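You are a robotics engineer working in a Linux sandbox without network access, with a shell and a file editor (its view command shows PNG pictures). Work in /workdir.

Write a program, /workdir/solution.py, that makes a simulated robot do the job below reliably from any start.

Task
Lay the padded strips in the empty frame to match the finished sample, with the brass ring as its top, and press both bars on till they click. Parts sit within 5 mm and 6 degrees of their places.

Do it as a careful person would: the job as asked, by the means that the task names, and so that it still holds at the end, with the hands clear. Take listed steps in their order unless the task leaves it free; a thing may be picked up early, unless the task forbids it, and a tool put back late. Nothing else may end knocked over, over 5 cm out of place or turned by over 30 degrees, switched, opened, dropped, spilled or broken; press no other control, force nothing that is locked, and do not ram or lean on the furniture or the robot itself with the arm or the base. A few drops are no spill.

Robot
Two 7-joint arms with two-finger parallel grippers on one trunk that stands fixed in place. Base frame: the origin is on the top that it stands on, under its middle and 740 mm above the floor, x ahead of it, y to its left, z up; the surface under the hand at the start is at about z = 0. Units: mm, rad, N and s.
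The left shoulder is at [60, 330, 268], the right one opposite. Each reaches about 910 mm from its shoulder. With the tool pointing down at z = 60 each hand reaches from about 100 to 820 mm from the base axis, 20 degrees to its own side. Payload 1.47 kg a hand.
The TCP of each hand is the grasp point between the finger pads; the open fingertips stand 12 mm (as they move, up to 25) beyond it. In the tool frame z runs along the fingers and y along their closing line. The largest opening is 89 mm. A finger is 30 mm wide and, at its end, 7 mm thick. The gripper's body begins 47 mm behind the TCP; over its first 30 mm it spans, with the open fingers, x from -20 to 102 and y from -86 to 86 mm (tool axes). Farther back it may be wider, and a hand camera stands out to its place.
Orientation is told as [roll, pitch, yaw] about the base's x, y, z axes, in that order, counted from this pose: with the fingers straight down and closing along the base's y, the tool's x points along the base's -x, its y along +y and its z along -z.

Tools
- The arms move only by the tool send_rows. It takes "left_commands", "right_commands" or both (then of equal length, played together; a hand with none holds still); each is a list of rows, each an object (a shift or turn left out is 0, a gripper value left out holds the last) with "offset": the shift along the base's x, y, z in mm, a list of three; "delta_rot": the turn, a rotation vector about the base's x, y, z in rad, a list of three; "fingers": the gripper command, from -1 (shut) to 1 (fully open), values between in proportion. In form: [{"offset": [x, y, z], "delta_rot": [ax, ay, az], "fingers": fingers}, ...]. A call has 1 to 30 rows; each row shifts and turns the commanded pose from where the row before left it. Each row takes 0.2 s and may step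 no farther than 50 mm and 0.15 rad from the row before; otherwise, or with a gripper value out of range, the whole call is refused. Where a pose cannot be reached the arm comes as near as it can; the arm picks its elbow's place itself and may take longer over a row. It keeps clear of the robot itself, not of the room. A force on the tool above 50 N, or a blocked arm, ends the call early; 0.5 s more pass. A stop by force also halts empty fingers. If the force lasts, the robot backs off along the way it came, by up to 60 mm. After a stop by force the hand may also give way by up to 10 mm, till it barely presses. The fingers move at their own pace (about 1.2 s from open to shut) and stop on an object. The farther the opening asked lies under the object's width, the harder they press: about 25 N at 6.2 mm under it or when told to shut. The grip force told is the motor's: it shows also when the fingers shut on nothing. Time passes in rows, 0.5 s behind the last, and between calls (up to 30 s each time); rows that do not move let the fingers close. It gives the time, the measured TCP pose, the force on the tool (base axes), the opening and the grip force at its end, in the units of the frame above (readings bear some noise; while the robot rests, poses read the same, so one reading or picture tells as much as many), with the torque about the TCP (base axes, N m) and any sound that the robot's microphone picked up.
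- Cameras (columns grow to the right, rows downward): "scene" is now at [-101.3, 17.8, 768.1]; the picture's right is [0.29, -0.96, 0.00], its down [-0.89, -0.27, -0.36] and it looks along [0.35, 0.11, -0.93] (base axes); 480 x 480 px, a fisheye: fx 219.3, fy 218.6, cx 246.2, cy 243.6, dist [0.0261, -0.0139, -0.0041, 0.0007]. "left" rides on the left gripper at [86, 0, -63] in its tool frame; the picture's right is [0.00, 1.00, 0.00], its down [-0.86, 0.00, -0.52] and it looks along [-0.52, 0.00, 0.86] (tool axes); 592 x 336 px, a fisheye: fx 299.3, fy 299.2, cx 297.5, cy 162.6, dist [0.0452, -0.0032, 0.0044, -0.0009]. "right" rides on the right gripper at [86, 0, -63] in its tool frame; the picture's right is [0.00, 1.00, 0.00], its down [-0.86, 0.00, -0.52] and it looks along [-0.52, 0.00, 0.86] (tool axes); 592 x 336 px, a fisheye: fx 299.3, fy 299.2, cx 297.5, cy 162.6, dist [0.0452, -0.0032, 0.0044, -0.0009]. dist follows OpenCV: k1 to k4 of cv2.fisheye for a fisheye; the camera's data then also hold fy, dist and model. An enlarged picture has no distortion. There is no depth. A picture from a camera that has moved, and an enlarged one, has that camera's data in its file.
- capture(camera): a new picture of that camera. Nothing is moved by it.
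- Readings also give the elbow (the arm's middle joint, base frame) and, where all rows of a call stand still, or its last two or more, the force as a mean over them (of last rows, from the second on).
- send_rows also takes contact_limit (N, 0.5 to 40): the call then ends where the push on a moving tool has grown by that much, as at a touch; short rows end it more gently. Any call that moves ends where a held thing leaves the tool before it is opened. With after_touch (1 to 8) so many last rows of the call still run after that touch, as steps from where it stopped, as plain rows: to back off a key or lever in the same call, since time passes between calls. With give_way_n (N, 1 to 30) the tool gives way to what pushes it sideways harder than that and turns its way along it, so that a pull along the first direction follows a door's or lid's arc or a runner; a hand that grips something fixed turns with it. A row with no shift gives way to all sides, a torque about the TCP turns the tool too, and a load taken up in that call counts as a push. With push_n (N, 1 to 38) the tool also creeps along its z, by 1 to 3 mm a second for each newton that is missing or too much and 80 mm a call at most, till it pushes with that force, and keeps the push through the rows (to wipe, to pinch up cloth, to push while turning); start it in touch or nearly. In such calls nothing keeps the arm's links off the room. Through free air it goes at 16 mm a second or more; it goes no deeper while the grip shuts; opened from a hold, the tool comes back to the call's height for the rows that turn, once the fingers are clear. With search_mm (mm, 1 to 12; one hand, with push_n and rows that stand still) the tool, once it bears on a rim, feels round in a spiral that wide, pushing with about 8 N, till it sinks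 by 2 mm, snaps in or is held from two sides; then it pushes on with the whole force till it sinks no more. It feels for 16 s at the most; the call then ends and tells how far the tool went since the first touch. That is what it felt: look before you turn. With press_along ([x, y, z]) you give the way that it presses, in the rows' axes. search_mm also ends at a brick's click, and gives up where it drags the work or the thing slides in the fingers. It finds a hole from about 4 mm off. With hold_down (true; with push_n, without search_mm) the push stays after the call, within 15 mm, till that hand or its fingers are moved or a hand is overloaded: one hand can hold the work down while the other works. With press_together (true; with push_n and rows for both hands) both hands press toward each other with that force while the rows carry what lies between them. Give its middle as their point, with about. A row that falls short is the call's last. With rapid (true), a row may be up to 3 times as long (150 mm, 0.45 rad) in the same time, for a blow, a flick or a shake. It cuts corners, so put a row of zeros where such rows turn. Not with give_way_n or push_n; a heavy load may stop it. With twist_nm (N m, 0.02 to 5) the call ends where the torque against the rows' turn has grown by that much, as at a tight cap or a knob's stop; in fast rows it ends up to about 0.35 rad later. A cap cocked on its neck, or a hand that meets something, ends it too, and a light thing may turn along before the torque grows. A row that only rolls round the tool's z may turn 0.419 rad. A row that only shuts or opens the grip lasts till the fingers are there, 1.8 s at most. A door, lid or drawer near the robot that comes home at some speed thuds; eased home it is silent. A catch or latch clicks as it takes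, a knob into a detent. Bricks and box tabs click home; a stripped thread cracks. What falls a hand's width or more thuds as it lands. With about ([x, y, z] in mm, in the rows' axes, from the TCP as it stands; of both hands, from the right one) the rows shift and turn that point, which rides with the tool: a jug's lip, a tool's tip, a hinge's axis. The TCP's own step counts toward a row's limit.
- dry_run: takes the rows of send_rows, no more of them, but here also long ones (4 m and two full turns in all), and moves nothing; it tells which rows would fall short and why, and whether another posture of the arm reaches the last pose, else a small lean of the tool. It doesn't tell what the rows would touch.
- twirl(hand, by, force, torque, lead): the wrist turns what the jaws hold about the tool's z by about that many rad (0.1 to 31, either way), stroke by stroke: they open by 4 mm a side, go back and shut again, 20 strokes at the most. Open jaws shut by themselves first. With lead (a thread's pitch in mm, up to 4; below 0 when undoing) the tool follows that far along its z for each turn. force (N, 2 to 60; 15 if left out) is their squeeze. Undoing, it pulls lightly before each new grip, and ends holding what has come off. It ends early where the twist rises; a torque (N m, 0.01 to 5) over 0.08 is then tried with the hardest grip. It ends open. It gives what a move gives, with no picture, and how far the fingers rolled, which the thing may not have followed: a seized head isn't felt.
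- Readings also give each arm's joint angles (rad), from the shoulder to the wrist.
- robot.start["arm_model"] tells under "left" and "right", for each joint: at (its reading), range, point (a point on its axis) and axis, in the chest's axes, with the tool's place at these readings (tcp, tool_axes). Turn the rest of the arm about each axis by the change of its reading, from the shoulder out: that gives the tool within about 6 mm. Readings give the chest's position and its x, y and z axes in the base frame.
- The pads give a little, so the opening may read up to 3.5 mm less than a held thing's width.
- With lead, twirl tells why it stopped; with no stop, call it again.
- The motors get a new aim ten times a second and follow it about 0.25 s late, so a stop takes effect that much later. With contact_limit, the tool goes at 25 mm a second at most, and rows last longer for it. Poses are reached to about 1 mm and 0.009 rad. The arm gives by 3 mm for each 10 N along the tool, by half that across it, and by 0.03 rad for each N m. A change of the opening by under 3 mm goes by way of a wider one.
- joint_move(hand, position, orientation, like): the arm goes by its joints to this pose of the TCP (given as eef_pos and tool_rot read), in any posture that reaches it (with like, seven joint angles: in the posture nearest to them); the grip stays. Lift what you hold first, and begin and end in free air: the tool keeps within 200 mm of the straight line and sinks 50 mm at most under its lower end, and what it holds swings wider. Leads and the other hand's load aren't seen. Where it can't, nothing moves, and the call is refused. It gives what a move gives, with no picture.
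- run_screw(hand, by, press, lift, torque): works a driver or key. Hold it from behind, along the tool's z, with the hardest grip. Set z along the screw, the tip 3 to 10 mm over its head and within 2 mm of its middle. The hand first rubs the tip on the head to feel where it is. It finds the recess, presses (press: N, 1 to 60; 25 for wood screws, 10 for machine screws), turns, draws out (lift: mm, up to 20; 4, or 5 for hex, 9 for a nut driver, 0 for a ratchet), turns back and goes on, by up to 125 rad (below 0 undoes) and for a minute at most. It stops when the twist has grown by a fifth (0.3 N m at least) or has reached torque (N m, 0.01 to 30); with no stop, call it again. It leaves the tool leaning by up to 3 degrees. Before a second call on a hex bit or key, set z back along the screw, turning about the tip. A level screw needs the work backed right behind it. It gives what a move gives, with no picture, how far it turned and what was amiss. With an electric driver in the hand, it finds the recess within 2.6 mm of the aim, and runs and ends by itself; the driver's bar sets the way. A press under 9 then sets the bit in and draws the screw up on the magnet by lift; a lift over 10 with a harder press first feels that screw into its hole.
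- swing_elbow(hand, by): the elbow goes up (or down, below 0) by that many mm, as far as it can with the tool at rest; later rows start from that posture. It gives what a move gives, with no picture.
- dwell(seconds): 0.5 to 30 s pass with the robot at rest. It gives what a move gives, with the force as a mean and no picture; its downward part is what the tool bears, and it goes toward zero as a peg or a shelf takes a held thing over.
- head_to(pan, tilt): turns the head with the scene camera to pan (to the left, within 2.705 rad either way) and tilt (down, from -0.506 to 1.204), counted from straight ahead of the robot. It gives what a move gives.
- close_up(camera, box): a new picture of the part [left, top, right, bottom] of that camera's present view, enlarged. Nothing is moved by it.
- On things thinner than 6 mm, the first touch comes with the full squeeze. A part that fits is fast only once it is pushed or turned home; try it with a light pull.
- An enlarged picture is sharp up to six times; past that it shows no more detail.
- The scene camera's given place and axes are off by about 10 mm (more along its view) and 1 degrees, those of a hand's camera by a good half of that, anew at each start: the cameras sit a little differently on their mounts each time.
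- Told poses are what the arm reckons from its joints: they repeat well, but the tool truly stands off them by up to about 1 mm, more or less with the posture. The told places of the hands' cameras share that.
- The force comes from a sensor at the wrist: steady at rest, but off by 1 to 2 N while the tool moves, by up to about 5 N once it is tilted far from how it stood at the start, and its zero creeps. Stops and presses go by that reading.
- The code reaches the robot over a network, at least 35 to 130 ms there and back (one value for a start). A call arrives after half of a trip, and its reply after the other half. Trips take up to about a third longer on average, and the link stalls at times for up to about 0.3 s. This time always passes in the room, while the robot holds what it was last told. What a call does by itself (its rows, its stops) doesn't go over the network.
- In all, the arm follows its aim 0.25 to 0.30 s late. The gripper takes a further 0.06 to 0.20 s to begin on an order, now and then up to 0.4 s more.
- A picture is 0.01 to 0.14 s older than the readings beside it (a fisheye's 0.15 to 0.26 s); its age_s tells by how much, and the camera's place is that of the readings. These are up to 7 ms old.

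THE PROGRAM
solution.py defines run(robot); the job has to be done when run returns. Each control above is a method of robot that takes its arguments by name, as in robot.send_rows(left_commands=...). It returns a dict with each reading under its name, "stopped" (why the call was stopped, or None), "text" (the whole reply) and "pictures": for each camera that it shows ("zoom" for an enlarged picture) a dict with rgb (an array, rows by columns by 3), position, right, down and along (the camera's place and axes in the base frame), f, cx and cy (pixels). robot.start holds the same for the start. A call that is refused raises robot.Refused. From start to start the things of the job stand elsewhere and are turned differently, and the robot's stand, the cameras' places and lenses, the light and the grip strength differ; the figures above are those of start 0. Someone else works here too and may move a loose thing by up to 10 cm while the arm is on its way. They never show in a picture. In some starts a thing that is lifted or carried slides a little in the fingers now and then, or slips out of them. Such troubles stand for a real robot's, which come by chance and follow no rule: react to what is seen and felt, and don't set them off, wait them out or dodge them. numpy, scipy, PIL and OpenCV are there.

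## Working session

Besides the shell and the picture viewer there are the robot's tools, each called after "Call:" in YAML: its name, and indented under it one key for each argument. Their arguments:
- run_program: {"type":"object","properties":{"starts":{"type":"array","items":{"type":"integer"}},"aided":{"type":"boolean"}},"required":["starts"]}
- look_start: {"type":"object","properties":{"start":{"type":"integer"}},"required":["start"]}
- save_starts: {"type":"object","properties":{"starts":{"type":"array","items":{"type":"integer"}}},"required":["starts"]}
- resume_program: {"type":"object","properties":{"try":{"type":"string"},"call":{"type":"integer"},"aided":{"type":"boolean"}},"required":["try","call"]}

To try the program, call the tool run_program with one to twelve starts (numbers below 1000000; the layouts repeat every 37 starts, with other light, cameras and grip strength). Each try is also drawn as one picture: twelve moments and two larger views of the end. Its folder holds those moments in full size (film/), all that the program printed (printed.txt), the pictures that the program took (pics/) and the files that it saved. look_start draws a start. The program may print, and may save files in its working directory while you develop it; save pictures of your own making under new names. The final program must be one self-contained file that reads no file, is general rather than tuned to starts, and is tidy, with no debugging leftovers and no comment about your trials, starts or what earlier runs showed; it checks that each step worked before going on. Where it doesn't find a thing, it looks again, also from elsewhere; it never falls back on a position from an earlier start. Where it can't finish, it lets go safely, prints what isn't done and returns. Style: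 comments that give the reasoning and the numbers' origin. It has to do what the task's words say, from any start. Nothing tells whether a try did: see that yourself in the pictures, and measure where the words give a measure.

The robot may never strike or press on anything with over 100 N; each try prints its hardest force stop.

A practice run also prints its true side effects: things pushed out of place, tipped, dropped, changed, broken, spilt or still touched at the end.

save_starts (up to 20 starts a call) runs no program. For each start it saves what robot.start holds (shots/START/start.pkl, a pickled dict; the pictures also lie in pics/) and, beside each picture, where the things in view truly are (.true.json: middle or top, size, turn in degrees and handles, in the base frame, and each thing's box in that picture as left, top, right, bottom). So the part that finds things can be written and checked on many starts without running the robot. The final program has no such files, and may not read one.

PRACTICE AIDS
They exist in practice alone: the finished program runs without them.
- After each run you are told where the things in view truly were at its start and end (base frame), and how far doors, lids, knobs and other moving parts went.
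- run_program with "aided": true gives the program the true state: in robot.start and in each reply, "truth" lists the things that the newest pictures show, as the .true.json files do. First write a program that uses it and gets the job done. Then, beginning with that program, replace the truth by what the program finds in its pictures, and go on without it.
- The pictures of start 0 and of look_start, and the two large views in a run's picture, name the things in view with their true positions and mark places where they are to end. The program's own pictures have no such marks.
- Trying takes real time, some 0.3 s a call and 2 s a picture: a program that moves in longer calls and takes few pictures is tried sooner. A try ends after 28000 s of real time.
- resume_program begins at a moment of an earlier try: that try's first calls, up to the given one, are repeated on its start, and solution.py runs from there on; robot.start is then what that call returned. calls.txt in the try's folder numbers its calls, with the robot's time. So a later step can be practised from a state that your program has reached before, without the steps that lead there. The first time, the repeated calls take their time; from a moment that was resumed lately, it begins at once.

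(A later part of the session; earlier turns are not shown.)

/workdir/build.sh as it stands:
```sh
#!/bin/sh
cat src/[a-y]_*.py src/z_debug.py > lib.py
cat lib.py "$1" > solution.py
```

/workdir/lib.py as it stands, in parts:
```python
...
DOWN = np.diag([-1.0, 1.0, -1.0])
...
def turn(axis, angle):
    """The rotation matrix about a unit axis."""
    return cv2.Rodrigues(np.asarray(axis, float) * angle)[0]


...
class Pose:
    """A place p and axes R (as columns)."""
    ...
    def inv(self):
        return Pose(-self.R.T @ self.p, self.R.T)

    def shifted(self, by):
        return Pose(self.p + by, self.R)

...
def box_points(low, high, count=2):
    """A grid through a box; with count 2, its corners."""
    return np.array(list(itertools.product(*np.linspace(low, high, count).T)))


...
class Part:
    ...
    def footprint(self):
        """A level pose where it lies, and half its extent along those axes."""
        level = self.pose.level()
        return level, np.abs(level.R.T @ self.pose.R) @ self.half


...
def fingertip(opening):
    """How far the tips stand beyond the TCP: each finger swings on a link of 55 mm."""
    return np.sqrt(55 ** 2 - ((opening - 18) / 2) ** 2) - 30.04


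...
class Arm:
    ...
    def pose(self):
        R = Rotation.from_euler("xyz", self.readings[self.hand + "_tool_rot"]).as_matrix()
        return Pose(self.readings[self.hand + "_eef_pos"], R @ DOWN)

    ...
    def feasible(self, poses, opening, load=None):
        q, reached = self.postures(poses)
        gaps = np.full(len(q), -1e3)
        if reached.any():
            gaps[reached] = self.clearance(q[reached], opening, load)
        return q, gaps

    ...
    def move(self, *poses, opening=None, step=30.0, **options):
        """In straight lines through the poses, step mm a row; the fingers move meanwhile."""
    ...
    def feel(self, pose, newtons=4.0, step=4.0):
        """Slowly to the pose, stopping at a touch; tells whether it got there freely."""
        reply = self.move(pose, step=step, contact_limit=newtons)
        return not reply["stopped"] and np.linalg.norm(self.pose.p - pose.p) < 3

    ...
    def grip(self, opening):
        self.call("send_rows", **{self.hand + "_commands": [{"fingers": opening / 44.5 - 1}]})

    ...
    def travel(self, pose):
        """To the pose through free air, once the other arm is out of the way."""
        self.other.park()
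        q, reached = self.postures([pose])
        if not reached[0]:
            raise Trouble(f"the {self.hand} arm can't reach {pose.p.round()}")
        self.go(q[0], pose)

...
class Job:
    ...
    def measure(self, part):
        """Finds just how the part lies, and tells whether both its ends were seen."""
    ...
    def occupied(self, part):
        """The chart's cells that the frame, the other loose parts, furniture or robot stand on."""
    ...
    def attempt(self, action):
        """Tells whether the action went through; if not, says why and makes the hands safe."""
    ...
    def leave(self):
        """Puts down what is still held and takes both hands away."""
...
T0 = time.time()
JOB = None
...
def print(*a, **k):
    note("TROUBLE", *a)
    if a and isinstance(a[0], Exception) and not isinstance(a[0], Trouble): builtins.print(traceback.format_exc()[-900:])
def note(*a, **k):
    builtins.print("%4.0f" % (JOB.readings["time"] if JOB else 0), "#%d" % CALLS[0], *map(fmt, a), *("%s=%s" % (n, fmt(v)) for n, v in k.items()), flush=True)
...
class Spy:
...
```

```bash
cd /workdir && for s in 261 252 253 255 257 258; do echo == $s; grep -v "^$" runs/052_start$s/printed.txt | grep -v "   way \|locate\|look \|calibrated\|peek" | sed 's/truth=.*//' | cut -c1-160; done
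```

```text
== 261
  75 #61 EXPERIMENT the orange piece of 112 mm d=10
  90 #69 fit the orange piece of 112 mm <345.1 -532.1 17.0|0.000 -0.001 1.525> q=0.97 L=112.94 o=0.92 e=[1 1] 
  98 #75 grip right <345.0 -544.3 45.1|0.000 0.000 1.527> want=[344.6 -544.7 45.3] width=19.60 direct=True skew=False
 109 #81 push right <614.7 -348.6 29.1|-0.300 0.000 1.594> way=[69 1.6 0] gap=4 cost=7.38
 115 #84   down <614.9 -349.0 28.8|-0.302 -0.002 1.595> free=True force=[0.1 0 -0.3]
 116 #85   pushed <620.0 -347.7 28.8|-0.302 -0.002 1.595> force=[0 -0.4 -0.5]
 119 #88 AT WALL <643.8 -347.9 9.0|0.000 0.000 1.594> far=719.38 table=<0.0 0.0 0.0|0.000 0.000 0.023>
 127 #95 fit the orange piece of 112 mm <649.7 -347.4 9.0|-0.000 -0.000 1.592> q=0.97 L=111.94 o=0.86 e=[1 1] 
 134 #98 grip right <649.7 -347.2 37.9|0.002 -0.002 1.594> want=[649.7 -347.4 37.3] width=19.60 direct=True skew=False
 135 #99 RESULT True
 135 #99 set down [650 -510 1.2] <650.1 -509.8 37.9|0.000 0.000 1.178> way=0
 144 #103 down <649.7 -510.2 37.9|0.003 -0.001 1.180> want=[650.1 -509.8 37.9] force=[0.3 -0.1 0.2]
 151 #108 END real=289.50
== 252
  43 #33 refused <259.4 -124.5 1100.1|-0.004 -0.998 -2.336> <349.7 -84.1 360.0|-0.000 0.000 1.886> q=[8.6 -0.9 -0.4 5.9 -0.2 5 0.1] to=[7 -3.3 0 19.9 0 14.7 19.
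  73 #62 EXPERIMENT a bar d=16
  89 #70 fit a bar <463.0 -359.0 17.0|-0.000 0.002 1.576> q=0.93 L=225.00 o=0.86 e=[1 1] 
  94 #73 grip right <462.9 -314.2 43.1|0.000 -0.004 -1.569> want=[462.8 -314.4 42.7] width=26.00 direct=True skew=False
 108 #79 push right <608.3 -337.6 28.2|0.000 0.000 -0.775> way=[60 0.6 0] gap=4 cost=-0.34
 118 #83   down <608.7 -338.1 27.2|0.000 0.002 -0.776> free=True force=[0.1 0.2 0.5]
 122 #84   pushed <667.9 -338.0 27.9|0.000 0.000 -0.776> force=[-0.2 0 0.3]
 125 #87 AT WALL <696.4 -336.7 9.0|0.000 0.000 -1.560> far=722.33 table=<0.0 0.0 0.0|0.000 0.000 0.010>
 139 #95 fit a bar <697.1 -336.2 9.0|-0.000 -0.000 -1.513> q=0.91 L=225.00 o=0.83 e=[1 1] 
 139 #95 push right <692.9 -336.5 38.9|0.450 0.000 -1.513> way=[-54.9 -3.2 0] gap=0 cost=-15.18
 159 #99   down <693.3 -336.3 41.5|0.450 0.000 -1.512> free=True force=[-0.5 -0.1 2.7]
 159 #99   pushed <693.3 -336.3 41.5|0.450 0.000 -1.512> force=[-0.5 -0.1 2.7]
 175 #109 fit a bar <696.3 -334.6 9.0|-0.001 -0.000 -1.513> q=0.91 L=225.00 o=0.69 e=[1 1] 
 175 #109 push right <688.2 -267.5 38.9|-0.450 0.000 1.629> way=[-54.9 -3.2 0] gap=0 cost=-14.14
 192 #113   down <688.4 -267.1 41.8|-0.450 0.003 1.626> free=False force=[0 0 0.2]
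 195 #114   pushed <633.8 -269.9 32.1|-0.450 0.003 1.626> force=[0.2 -0.1 0.2]
 208 #125 fit a bar <684.0 -336.2 13.0|-0.346 0.019 1.643> q=0.77 L=225.00 o=0.79 e=[1 1] 
 222 #133 grip right <672.3 -277.3 40.2|-0.349 0.017 1.644> want=[671 -277.5 36.2] width=10.40 direct=False skew=False
 224 #134 TROUBLE the fingers shut to 10.4 mm on a bar
 234 #141    section <699.9 -335.4 14.5|-1.047 0.007 1.650> roll=-1.05 ways=[2.3 0.9 2.8 0.4] best=4.17
 234 #141 fit a bar <702.0 -336.9 10.3|-1.144 -0.004 1.660> q=0.89 L=225.00 o=0.87 e=[1 1] 
 238 #144    section <700.1 -336.8 13.9|-1.047 0.008 1.647> roll=-1.05 ways=[2.8 0.8 3.7 0.3] best=5.27
 238 #144 fit a bar <702.4 -337.1 10.3|-1.144 -0.002 1.653> q=0.87 L=225.00 o=0.85 e=[1 1] 
 238 #144 push right <698.2 -337.4 46.9|0.450 0.000 -1.489> way=[-54.8 -4.5 0] gap=0 cost=27.48
 259 #148   down <698.5 -337.2 47.0|0.449 0.004 -1.489> free=True force=[0.7 0.1 1.1]
 259 #148   pushed <698.5 -337.2 47.0|0.449 0.004 -1.489> force=[0.7 0.1 1.1]
 271 #158    section <701.9 -338.2 10.6|-1.047 -0.002 1.654> roll=-1.05 ways=[1.9 2.1 3.5 1.6] best=5.31
 271 #158 fit a bar <701.6 -337.5 10.3|-1.144 0.000 1.654> q=0.91 L=225.00 o=0.97 e=[1 1] 
 276 #162    section <701.5 -338.5 11.5|-1.047 -0.014 1.657> roll=-1.05 ways=[2.6 2.5 3.8 2] best=7.17
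 276 #162 fit a bar <701.3 -337.4 10.3|-1.144 0.000 1.655> q=0.91 L=225.00 o=0.92 e=[1 1] 
 276 #162 push right <691.4 -270.5 46.7|-0.450 0.000 1.655> way=[-54.8 -4.6 0] gap=0 cost=27.44
 292 #165   down <691.8 -270.6 47.7|-0.452 0.000 1.656> free=True force=[0.2 -0.2 2.6]
 292 #165   pushed <691.8 -270.6 47.7|-0.452 0.000 1.656> force=[0.2 -0.2 2.6]
 305 #175    section <700.4 -337.3 12.6|-1.047 0.007 1.647> roll=-1.05 ways=[2.1 1.5 3.3 0.9] best=3.75
 305 #175 fit a bar <701.8 -337.0 10.3|-1.144 -0.001 1.652> q=0.89 L=225.00 o=0.81 e=[1 1] 
 314 #179    section <701.3 -335.8 11.1|-1.047 0.000 1.652> roll=-1.05 ways=[1.6 3.3 4.2 1.4] best=5.67
 314 #179 fit a bar <701.4 -337.1 10.3|-1.144 0.000 1.653> q=0.88 L=225.00 o=0.87 e=[1 1] 
 314 #179 push right <697.2 -337.4 46.7|0.450 0.000 -1.489> way=[-54.8 -4.5 0] gap=0 cost=46.99
 332 #182   down <697.8 -337.3 47.5|0.450 0.002 -1.491> free=True force=[0.9 0.1 1.9]
 332 #182   pushed <697.8 -337.3 47.5|0.450 0.002 -1.491> force=[0.9 0.1 1.9]
 344 #191    section <700.9 -336.6 12.8|-1.047 -0.012 1.660> roll=-1.05 ways=[2 1.5 3.2 1.6] best=5.35
 344 #191 fit a bar <701.1 -337.0 10.3|-1.144 0.001 1.656> q=0.90 L=225.00 o=0.88 e=[1 -1] 
 348 #194    section <700.9 -336.7 12.9|-1.047 -0.014 1.658> roll=-1.05 ways=[2.7 3.1 4 2.6] best=7.74
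 348 #194 fit a bar <701.0 -336.4 10.3|-1.144 0.001 1.654> q=0.90 L=225.00 o=0.91 e=[1 -1] 
 348 #194 push right <691.2 -269.5 46.8|-0.450 0.000 1.654> way=[-54.8 -4.6 0] gap=0 cost=47.35
 366 #197   down <691.3 -269.6 48.0|-0.450 0.002 1.654> free=False force=[0.7 -0.4 1.7]
 370 #198   pushed <636.5 -273.6 42.5|-0.448 0.002 1.654> force=[0.5 -0.4 0.6]
 382 #208    section <679.9 -339.6 11.5|0.000 -0.007 -1.497> roll=-3.14 ways=[2 2.3 2.1 4.3] best=4.32
 382 #208 fit a bar <680.9 -338.8 9.0|-0.001 -0.002 -1.499> q=0.90 L=225.00 o=0.80 e=[-1 1] 
 389 #212    section <680.4 -339.9 10.4|0.000 -0.003 -1.496> roll=-3.14 ways=[1.7 1.8 0.6 3.4] best=3.42
 389 #212 fit a bar <680.9 -338.9 9.0|-0.000 -0.002 -1.497> q=0.89 L=225.00 o=0.81 e=[-1 1] 
 400 #217 grip right <667.4 -252.8 31.9|0.000 0.602 -2.093> want=[666.6 -252.8 30.4] width=27.20 direct=False skew=True
 400 #218     send_rows ['stopped in row 5 (right hand): the held thing left the tool; the commanded pose is now the measured one']
 402 #218 TROUBLE the right arm fell short: stopped in row 5 (right hand): the held thing left the tool; the commanded pose is now the measured one
 404 #220 RESULT False
 413 #223 END real=670.58
== 253
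  81 #68 EXPERIMENT the orange piece of 112 mm d=16
  94 #76 fit the orange piece of 112 mm <381.7 -208.7 17.0|0.000 -0.001 0.460> q=0.97 L=112.41 o=0.88 e=[1 1] 
 100 #79 grip left <381.4 -208.7 46.2|0.000 0.000 0.461> want=[381.6 -208.7 45.6] width=19.70 direct=True skew=False
 116 #86 push left <616.1 438.1 29.4|0.300 0.000 -1.573> way=[63 -0.2 0] gap=4 cost=6.27
 122 #89   down <615.9 438.0 28.2|0.297 0.001 -1.574> free=True force=[-0.3 0.1 -0.3]
 123 #90   pushed <620.8 437.8 29.7|0.297 0.001 -1.574> force=[-0.5 0.3 -0.3]
 126 #93 AT WALL <644.7 438.0 9.0|0.000 0.000 -1.573> far=727.86 table=<0.0 0.0 0.0|0.000 0.000 -0.003>
 134 #100 fit the orange piece of 112 mm <649.7 438.4 9.0|0.000 0.000 -1.573> q=0.97 L=111.70 o=0.90 e=[1 1] 
 141 #104 grip left <649.8 439.1 37.5|-0.002 0.000 -1.574> want=[649.7 438.4 37.6] width=19.70 direct=True skew=False
 143 #105 RESULT True
 143 #105 set down [650 570 5.1] <649.8 570.6 37.5|0.000 0.000 -1.178> way=0
 150 #108 down <650.0 570.7 37.6|-0.004 0.000 -1.182> want=[649.8 570.6 37.5] force=[-0.2 0.2 0.4]
 160 #114 END real=305.96
== 255
  75 #61 EXPERIMENT the cream piece of 92 mm d=24
  89 #69 fit the cream piece of 92 mm <385.6 2.9 17.0|0.000 -0.001 3.092> q=0.90 L=93.02 o=0.94 e=[1 1] 
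  96 #73 grip left <386.1 3.2 44.9|0.000 0.002 3.091> want=[385.6 2.9 45.5] width=19.50 direct=True skew=False
 108 #80 push left <628.7 20.6 28.3|0.000 0.000 -0.801> way=[55 -0.9 0] gap=4 cost=64.66
 114 #83   down <629.0 20.9 42.0|-0.002 0.002 -0.801> free=False force=[-0.6 0.1 1.1]
 114 #83   pushed <629.0 20.9 42.0|-0.002 0.002 -0.801> force=[-0.6 0.1 1.1]
 117 #86 AT WALL <658.3 20.2 9.0|0.000 0.000 -1.586> far=742.88 table=<0.0 0.0 0.0|0.000 0.000 -0.016>
 136 #95 fit the cream piece of 92 mm <660.3 20.6 20.7|0.046 -0.232 1.575> q=0.72 L=95.60 o=0.85 e=[1 1] 
 143 #99 grip left <661.2 30.9 51.7|-0.045 -0.068 -1.549> want=[661.5 30.8 51.3] width=20.80 direct=False skew=False
 144 #100 TROUBLE the fingers shut to 20.8 mm on the cream piece of 92 mm
 154 #108 fit the cream piece of 92 mm <659.5 19.5 20.1|0.040 -0.226 1.577> q=0.79 L=95.01 o=0.89 e=[1 1] 
 161 #113 grip left <660.4 31.0 49.8|-0.042 -0.080 -1.558> want=[660.5 30 50.6] width=20.80 direct=False skew=False
 163 #114 RESULT True
 163 #114 set down [590 120 4.7] <590.0 137.7 35.5|0.000 -0.300 -1.571> way=0
 172 #118 down <590.3 138.2 35.2|-0.002 -0.300 -1.573> want=[590 137.7 35.5] force=[-1.1 0.5 1.4]
 178 #123 END real=336.59
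== 257
   0 #1 TROUBLE joint_move was refused: it found no way there; nothing moved
  87 #68 EXPERIMENT a bar d=16
 100 #76 fit a bar <489.0 119.6 17.0|-0.000 -0.002 1.571> q=0.92 L=225.00 o=0.82 e=[1 1] 
 106 #79 grip right <489.0 74.8 42.8|-0.002 -0.002 1.569> want=[489 75.1 42.8] width=25.90 direct=True skew=False
 123 #86 push right <596.3 -417.8 28.3|0.000 0.000 -0.795> way=[60 -0.6 0] gap=4 cost=-0.34
 134 #90   down <596.0 -418.1 27.4|-0.003 -0.001 -0.798> free=True force=[0.2 0 0.3]
 138 #91   pushed <654.4 -417.9 27.6|-0.003 -0.001 -0.798> force=[-0.1 -0.3 0.2]
 141 #94 AT WALL <683.0 -418.6 9.0|0.000 0.000 1.561> far=717.82 table=<0.0 0.0 0.0|0.000 0.000 -0.010>
 148 #100 fit a bar <683.9 -417.5 13.4|0.082 0.034 1.521> q=0.89 L=225.00 o=0.86 e=[1 1] 
 148 #100 push right <679.6 -417.3 48.2|0.450 0.000 -1.620> way=[-40.8 -36.9 0] gap=0 cost=-15.77
 166 #104   down <679.8 -418.0 49.3|0.449 0.002 -1.620> free=True force=[0.2 0 0.4]
 166 #104   pushed <679.8 -418.0 49.3|0.449 0.002 -1.620> force=[0.2 0 0.4]
 182 #114 fit a bar <684.5 -418.4 9.0|-0.000 -0.001 1.540> q=0.90 L=225.00 o=0.83 e=[1 1] 
 182 #114 push right <678.2 -485.7 39.0|0.450 0.000 -1.601> way=[-55 1.7 0] gap=0 cost=-13.14
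 203 #118   down <677.8 -485.4 41.8|0.450 0.001 -1.604> free=False force=[0 -0.2 1.3]
 206 #119   pushed <623.2 -483.5 31.8|0.450 0.001 -1.604> force=[0.4 -0.2 -0.2]
 221 #129 fit a bar <443.8 -462.0 17.0|-0.000 -0.002 1.683> q=0.59 L=225.00 o=0.62 e=[1 1] 
 231 #134 grip right <449.1 -506.1 43.3|0.005 0.003 1.684> want=[448.7 -506.3 42.8] width=25.90 direct=True skew=False
 233 #135 RESULT True
 233 #135 set down [590 -600 1.2] <573.0 -641.1 35.2|0.000 0.000 1.178> way=0
 241 #138 down <573.2 -641.1 35.6|-0.002 0.000 1.180> want=[573 -641.1 35.2] force=[0.6 -0.2 0.2]
 250 #143 END real=423.03
== 258
  77 #61 EXPERIMENT the pink piece of 112 mm d=24
  93 #69 fit the pink piece of 112 mm <293.9 675.5 17.6|0.006 0.123 1.757> q=0.96 L=111.76 o=0.89 e=[1 1] 
 100 #73 grip left <293.4 679.2 46.0|0.002 -0.119 -1.381> want=[293.4 679 45.9] width=19.20 direct=True skew=False
 113 #79 push left <614.2 417.2 28.3|0.000 0.000 -0.777> way=[55 0.5 0] gap=4 cost=28.81
 119 #82   down <614.1 417.8 33.9|-0.001 0.000 -0.777> free=False force=[-0.3 -0.3 0.4]
 119 #82   pushed <614.1 417.8 33.9|-0.001 0.000 -0.777> force=[-0.3 -0.3 0.4]
 122 #85 AT WALL <643.7 417.5 9.0|0.000 0.000 1.579> far=732.18 table=<0.0 0.0 0.0|0.000 0.000 0.008>
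 130 #92 fit the pink piece of 112 mm <643.8 416.5 9.0|-0.000 0.001 1.580> q=0.97 L=111.47 o=0.88 e=[1 1] 
 137 #96 grip left <644.2 416.4 37.6|0.005 0.000 -1.562> want=[643.8 416.5 37.5] width=19.60 direct=True skew=False
 138 #97 RESULT True
 138 #97 set down [650 540 5.1] <650.0 539.9 37.6|0.000 0.000 -1.178> way=0
 146 #100 down <650.0 540.0 37.4|0.002 0.000 -1.178> want=[650 539.9 37.6] force=[0.3 0.1 0]
 155 #106 END real=278.79
```

```bash
cd /workdir && cat > r_drag.py <<'EOF'


def run(robot):
    global JOB
    job = JOB = Job(Spy(robot))
    while not job.ready: job.attempt(job.prepare)
    trials = [(25, 0, 0), (45, 0, 0), (45, 4, 0), (90, 5, 0), (25, 0, 0.7), (45, 3, 0.7), (0, 0, 0)]
    k = int(robot.start["pictures"]["scene"]["rgb"].sum()) % 2
    trials = trials[k::2] + trials[1 - k::2][:1]
    for part in sorted(job.parts, key=lambda p: -p.size[0]):
        if not trials: break
        if part.pose is None or part.size[0] < 70: continue
        angle, trail, at = trials[0]
        level, half = part.footprint()
        room = job.room(~job.occupied(part))
        outline = box_points(-half * (1, 1, 0), half * (1, 1, 0), 5)
        ways = [50 * np.array([sx * np.cos(np.radians(angle)), sy * np.sin(np.radians(angle)) + 1e-6 * sy, 0]) for sx in (1, -1) for sy in (1, -1)]
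        way = max(ways, key=lambda w: job.chart.at(room, level(outline + w)).min())
        if job.chart.at(room, level(outline + way)).min() < 5: continue
        if not job.attempt(lambda: job.measure(part)): continue
        if abs(part.pose.R[2, 2]) < 0.999: continue
        level2, half = part.footprint()
        way = level2.R.T @ level.R @ way; level = level2
        done = False
        for yaw, arm in itertools.product((0, np.pi), job.arms):
            R = turn(X, -0.45 * np.sign(way[1])) @ turn(Z, yaw) @ DOWN
            tips = box_points((-15, -7, fingertip(0) - 9), (15, 7, fingertip(0))) @ R.T
            lowest = tips[tips[:, 2] < tips[:, 2].min() + 1].mean(0)
            point = np.array([at * half[0] * np.sign(way[0]), -trail * np.sign(way[1]), half[2] - 8])
            start = level @ Pose(point - lowest, R); w = level.R @ way
            if arm.feasible([start, start.shifted(Z * 45), start.shifted(w)], 0)[1].min() > 0:
                before = part.pose
                arm.grip(0); arm.travel(start.shifted(Z * 45)); free = arm.feel(start)
                z0 = arm.pose.p[2]
                arm.move(arm.aim.shifted(w), step=4, push_n=3.0, press_along=[0, 0, -1]); arm.aim = arm.pose
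                z1 = arm.pose.p[2]; f = arm.force
                arm.move(arm.aim.shifted(Z * 50)); arm.grip(32)
                part.pose = part.pose.shifted(w / 2)
                job.attempt(lambda: job.measure(part))
                if part.pose:
                    note("TRIAL", part, trials[0], free=free, dz=z1 - z0, force=f, way=way, moved=before.inv() @ part.pose, z=before.p[2])
                trials.pop(0); break
    job.leave()
    note("END", real=time.time() - T0)
    builtins.print('\n' * 3000)
EOF
./build.sh r_drag.py
```

```text
(no output)
```

Call:
run_program:
  starts: [252,253,255,256]

```text
start 252: the program ran to its end; ended at 252 s after 168 calls; force stops 0; side effects: none; picture: runs/053_start252/film.png
truly, at the start (base frame, mm): patchwork frame middle [381.0, -71.0, 11.0], turned -87.0 degrees; long padded strip middle [245.0, 248.0, 17.0], turned -87.0 degrees; short padded strip middle [468.0, 136.0, 17.0], turned -46.0 degrees; short padded strip middle [72.0, 181.0, 9.0], turned -44.0 degrees; short padded strip middle [299.0, 147.0, 17.0], turned -87.0 degrees; long padded strip middle [346.0, 234.0, 17.0], turned 102.0 degrees; short padded strip middle [136.0, 43.0, 9.0], turned 140.0 degrees; short padded strip middle [387.0, 287.0, 17.0], turned -87.0 degrees; long padded strip middle [396.0, 143.0, 17.0], turned -87.0 degrees; short padded strip middle [511.0, 319.0, 17.0], turned -173.0 degrees; padded square middle [606.0, 117.0, 9.0], turned -12.0 degrees; short padded strip middle [160.0, -496.0, 9.0], turned -71.0 degrees; long padded strip middle [204.0, -316.0, 9.0], turned 85.0 degrees; long padded strip middle [296.0, -425.0, 17.0], turned -168.0 degrees; short padded strip middle [377.0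, -337.0, 17.0], turned -7.0 degrees; long padded strip middle [541.0, -320.0, 14.0], turned -60.0 degrees
truly, at the end (base frame, mm): patchwork frame middle [381.0, -71.0, 11.0], turned -87.0 degrees; long padded strip middle [245.0, 248.0, 17.0], turned -87.0 degrees; short padded strip middle [72.0, 181.0, 9.0], turned -44.0 degrees; short padded strip middle [299.0, 147.0, 17.0], turned -87.0 degrees; long padded strip middle [346.0, 234.0, 17.0], turned 102.0 degrees; short padded strip middle [136.0, 43.0, 9.0], turned 140.0 degrees; short padded strip middle [387.0, 287.0, 17.0], turned -87.0 degrees; long padded strip middle [396.0, 143.0, 17.0], turned -87.0 degrees; short padded strip middle [511.0, 319.0, 17.0], turned -173.0 degrees; padded square middle [606.0, 117.0, 9.0], turned -12.0 degrees; long padded strip middle [204.0, -316.0, 9.0], turned 85.0 degrees; long padded strip middle [292.0, -428.0, 17.0], turned -168.0 degrees; short padded strip middle [377.0, -340.0, 17.0], turned -7.0 degrees; long padded strip middle [541.0, -320.0, 14.0], turned -60.0 degrees; long padded strip middle [330.0, -585.0, 9.0], turned 172.0 degrees; long padded strip middle [383.0, -249.0, 17.0], turned -132.0 degrees

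start 253: the program ran to its end; ended at 261 s after 172 calls; force stops 0; side effects: none; picture: runs/053_start253/film.png
truly, at the start (base frame, mm): patchwork frame middle [366.0, 230.0, 11.0], turned -90.0 degrees; long padded strip middle [245.0, 552.0, 17.0], turned -90.0 degrees; short padded strip middle [73.0, 570.0, 9.0], turned 149.0 degrees; short padded strip middle [293.0, 582.0, 17.0], turned -90.0 degrees; short padded strip middle [578.0, 448.0, 9.0], turned 48.0 degrees; long padded strip middle [341.0, 562.0, 17.0], turned -90.0 degrees; short padded strip middle [333.0, 689.0, 10.0], turned 179.0 degrees; long padded strip middle [350.0, 404.0, 17.0], turned 95.0 degrees; short padded strip middle [437.0, 552.0, 17.0], turned -90.0 degrees; padded square middle [433.0, 389.0, 17.0], turned 20.0 degrees; short padded strip middle [158.0, 148.0, 9.0], turned -91.0 degrees; long padded strip middle [154.0, -166.0, 9.0], turned -31.0 degrees; long padded strip middle [379.0, 34.0, 17.0], turned 29.0 degrees; short padded strip middle [537.0, -167.0, 17.0], turned -104.0 degrees; long padded strip middle [393.0, -94.0, 17.0], turned 97.0 degrees; long padded strip middle [381.0, -209.0, 17.0], turned 26.0 degrees
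truly, at the end (base frame, mm): patchwork frame middle [366.0, 230.0, 11.0], turned -90.0 degrees; long padded strip middle [242.0, 558.0, 17.0], turned -90.0 degrees; short padded strip middle [73.0, 570.0, 9.0], turned 149.0 degrees; short padded strip middle [293.0, 582.0, 17.0], turned -90.0 degrees; short padded strip middle [578.0, 448.0, 9.0], turned 48.0 degrees; long padded strip middle [335.0, 544.0, 17.0], turned -89.0 degrees; short padded strip middle [122.0, 438.0, 9.0], turned -62.0 degrees; short padded strip middle [333.0, 689.0, 10.0], turned 179.0 degrees; long padded strip middle [350.0, 404.0, 17.0], turned 95.0 degrees; short padded strip middle [434.0, 547.0, 17.0], turned -90.0 degrees; padded square middle [433.0, 389.0, 17.0], turned 20.0 degrees; short padded strip middle [156.0, 131.0, 9.0], turned -91.0 degrees; long padded strip middle [154.0, -166.0, 9.0], turned -31.0 degrees; long padded strip middle [379.0, 34.0, 17.0], turned 29.0 degrees; short padded strip middle [537.0, -167.0, 17.0], turned -104.0 degrees; long padded strip middle [393.0, -94.0, 17.0], turned 97.0 degrees

start 255: the program ran to its end; ended at 243 s after 158 calls; force stops 0; side effects: none; picture: runs/053_start255/film.png
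truly, at the start (base frame, mm): patchwork frame middle [373.0, -165.0, 11.0], turned -87.0 degrees; long padded strip middle [143.0, 120.0, 14.0], turned -9.0 degrees; short padded strip middle [210.0, -149.0, 9.0], turned -75.0 degrees; short padded strip middle [292.0, 240.0, 17.0], turned -112.0 degrees; short padded strip middle [282.0, 62.0, 17.0], turned -92.0 degrees; long padded strip middle [351.0, 220.0, 17.0], turned -90.0 degrees; short padded strip middle [127.0, -39.0, 9.0], turned 82.0 degrees; short padded strip middle [177.0, 209.0, 14.0], turned 20.0 degrees; long padded strip middle [387.0, 3.0, 17.0], turned 177.0 degrees; short padded strip middle [656.0, 54.0, 9.0], turned -134.0 degrees; padded square middle [473.0, 72.0, 17.0], turned 125.0 degrees; short padded strip middle [150.0, -471.0, 9.0], turned 117.0 degrees; long padded strip middle [170.0, -635.0, 9.0], turned 50.0 degrees; long padded strip middle [264.0, -419.0, 17.0], turned -83.0 degrees; short padded strip middle [158.0, -307.0, 9.0], turned 55.0 degrees; long padded strip middle [335.0, -456.0, 17.0], turned -101.0 degrees
truly, at the end (base frame, mm): patchwork frame middle [373.0, -165.0, 11.0], turned -87.0 degrees; long padded strip middle [143.0, 120.0, 14.0], turned -9.0 degrees; short padded strip middle [210.0, -149.0, 9.0], turned -75.0 degrees; short padded strip middle [292.0, 240.0, 17.0], turned -112.0 degrees; short padded strip middle [282.0, 62.0, 17.0], turned -92.0 degrees; long padded strip middle [357.0, 224.0, 17.0], turned -89.0 degrees; short padded strip middle [127.0, -39.0, 9.0], turned 82.0 degrees; short padded strip middle [178.0, 209.0, 14.0], turned 20.0 degrees; long padded strip middle [387.0, 3.0, 17.0], turned 177.0 degrees; short padded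 strip middle [642.0, 45.0, 9.0], turned -133.0 degrees; padded square middle [473.0, 72.0, 17.0], turned 125.0 degrees; long padded strip middle [264.0, -419.0, 17.0], turned -83.0 degrees; short padded strip middle [158.0, -307.0, 9.0], turned 55.0 degrees; long padded strip middle [335.0, -456.0, 17.0], turned -101.0 degrees; long padded strip middle [286.0, -694.0, 9.0], turned -44.0 degrees; long padded strip middle [541.0, -372.0, 10.0], turned 60.0 degrees

start 256: the program ran to its end; ended at 326 s after 212 calls; force stops 0; side effects: none; picture: runs/053_start256/film.png
truly, at the start (base frame, mm): patchwork frame middle [367.0, -270.0, 11.0], turned -90.0 degrees; long padded strip middle [153.0, -103.0, 14.0], turned -166.0 degrees; short padded strip middle [133.0, -221.0, 9.0], turned -140.0 degrees; short padded strip middle [398.0, 178.0, 9.0], turned -1.0 degrees; short padded strip middle [97.0, 64.0, 9.0], turned 93.0 degrees; long padded strip middle [341.0, 62.0, 17.0], turned -90.0 degrees; short padded strip middle [420.0, 52.0, 17.0], turned 169.0 degrees; short padded strip middle [587.0, -43.0, 9.0], turned -81.0 degrees; long padded strip middle [143.0, -25.0, 9.0], turned -10.0 degrees; short padded strip middle [423.0, -59.0, 17.0], turned -88.0 degrees; padded square middle [567.0, 114.0, 9.0], turned -37.0 degrees; short padded strip middle [84.0, -742.0, 9.0], turned -34.0 degrees; long padded strip middle [406.0, -462.0, 17.0], turned -82.0 degrees; long padded strip middle [297.0, -478.0, 17.0], turned -85.0 degrees; short padded strip middle [230.0, -493.0, 17.0], turned 96.0 degrees; long padded strip middle [358.0, -704.0, 17.0], turned -92.0 degrees
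truly, at the end (base frame, mm): patchwork frame middle [367.0, -270.0, 11.0], turned -90.0 degrees; long padded strip middle [153.0, -103.0, 14.0], turned -166.0 degrees; short padded strip middle [133.0, -221.0, 9.0], turned -140.0 degrees; short padded strip middle [398.0, 178.0, 9.0], turned -1.0 degrees; short padded strip middle [97.0, 64.0, 9.0], turned 93.0 degrees; long padded strip middle [338.0, 56.0, 17.0], turned -90.0 degrees; short padded strip middle [420.0, 52.0, 17.0], turned 169.0 degrees; short padded strip middle [587.0, -43.0, 9.0], turned -81.0 degrees; long padded strip middle [149.0, -24.0, 9.0], turned -11.0 degrees; short padded strip middle [423.0, -59.0, 17.0], turned -88.0 degrees; padded square middle [567.0, 114.0, 9.0], turned -37.0 degrees; short padded strip middle [84.0, -742.0, 9.0], turned -34.0 degrees; long padded strip middle [406.0, -462.0, 17.0], turned -82.0 degrees; long padded strip middle [295.0, -486.0, 17.0], turned -84.0 degrees; short padded strip middle [230.0, -493.0, 17.0], turned 96.0 degrees; long padded strip middle [358.0, -707.0, 17.0], turned -92.0 degrees
```

```bash
cd /workdir && for s in 252 253 255 256; do echo == $s; grep "TRIAL\|TROUBLE\|Error\|END" runs/053_start$s/printed.txt | cut -c1-260; done
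```

```text
== 252
 156 #109 TRIAL the blue piece of 152 mm (45, 0, 0) free=False dz=-6.30 force=[0.3 -0.1 0.1] way=[-35.2 -35.5 0] moved=<-4.4 -2.5 -0.0|0.000 -0.001 0.001> z=17.00
 208 #143 TRIAL the cream piece of 72 mm (90, 5, 0) free=False dz=-5.60 force=[0.2 0 0] way=[0.8 50 0] moved=<-0.0 3.5 -0.0|0.000 -0.000 -0.001> z=17.00
 247 #166 TRIAL the green piece of 72 mm (45, 3, 0.7) free=False dz=-6.20 force=[-0.5 -0.3 0.3] way=[-33.9 36.7 0] moved=<-6.6 4.3 0.0|-0.000 0.001 -0.002> z=17.00
 252 #168 END real=316.07
== 253
 122 #89 TRIAL a bar (25, 0, 0) free=False dz=-0.90 force=[-0.1 -1.2 1.7] way=[45.3 -21.2 0] moved=<27.5 -6.1 -0.0|-0.000 0.001 -0.001> z=17.00
 152 #109 TRIAL the teal piece of 192 mm (45, 4, 0) free=False dz=-6.50 force=[-0.7 0.8 -0.8] way=[35.4 35.3 0] moved=<6.7 3.0 -0.0|0.001 0.001 -0.001> z=17.00
 190 #130 TRIAL the white piece of 172 mm (25, 0, 0.7) free=False dz=-2.00 force=[-0.4 0.8 -0.4] way=[-44.9 21.9 0] moved=<-18.5 6.5 -0.0|-0.001 0.001 0.018> z=17.00
 221 #150 TRIAL the teal piece of 172 mm (0, 0, 0) free=False dz=-0.10 force=[-0.4 0 -0.1] way=[-50 -0.9 0] moved=<-17.9 1.6 0.0|-0.001 0.001 -0.002> z=9.00
 255 #170 TRIAL the white piece of 152 mm (45, 0, 0) free=False dz=-9.30 force=[-0.7 0.5 -0.2] way=[-35.3 35.4 0] moved=<-5.6 3.4 0.0|-0.001 0.001 0.003> z=17.00
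 261 #172 END real=324.55
== 255
 114 #82 TRIAL a bar (45, 0, 0) free=False dz=-4.90 force=[-0.3 0.2 0] way=[-36.1 34.6 0] moved=<-15.2 5.7 -0.0|-0.001 -0.000 -0.003> z=17.00
 156 #106 TRIAL a bar (90, 5, 0) free=False dz=0.00 force=[1.2 0.9 -1.4] way=[2.2 -50 0] moved=<3.1 -32.8 0.0|-0.001 0.003 -0.092> z=17.00
 196 #133 TRIAL the white piece of 172 mm (45, 3, 0.7) free=False dz=-6.80 force=[0.8 1.3 -0.8] way=[35.2 -35.5 0] moved=<3.7 -6.0 0.0|-0.000 -0.001 0.006> z=17.00
 238 #156 TRIAL the white piece of 152 mm (25, 0, 0) free=False dz=-2.70 force=[-1.7 0.3 0.5] way=[-44.8 22.1 0] moved=<-16.1 4.3 0.0|0.001 0.000 0.006> z=9.00
 243 #158 END real=312.95
== 256
 119 #87 TRIAL a bar (25, 0, 0) free=False dz=0.20 force=[-0.5 -1.6 3.5] way=[45.6 -20.4 0] moved=<31.2 -14.7 0.0|0.001 -0.001 0.007> z=17.00
 189 #129 TRIAL the white piece of 172 mm (45, 4, 0) free=False dz=-6.20 force=[0.1 0.4 0] way=[-35.4 35.3 0] moved=<-6.7 3.9 0.0|0.000 0.001 0.002> z=17.00
 228 #152 TRIAL the blue piece of 152 mm (25, 0, 0.7) free=False dz=-3.30 force=[-0.9 1.2 0.5] way=[-45.6 20.4 0] moved=<-8.7 2.7 0.0|0.001 0.001 0.022> z=17.00
 259 #172 TRIAL the pink piece of 132 mm (0, 0, 0) free=False dz=-3.90 force=[0.2 -1 0.2] way=[-50 -1.9 0] moved=<-2.8 -0.4 1.0|-0.024 -0.125 -0.001> z=17.00
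 321 #210 TRIAL the cream piece of 92 mm (45, 0, 0) free=False dz=-7.70 force=[0.1 0.4 0.1] way=[-34.9 -35.9 0] moved=<-5.1 -2.8 0.0|-0.001 -0.000 -0.007> z=9.00
 326 #212 END real=395.24
```

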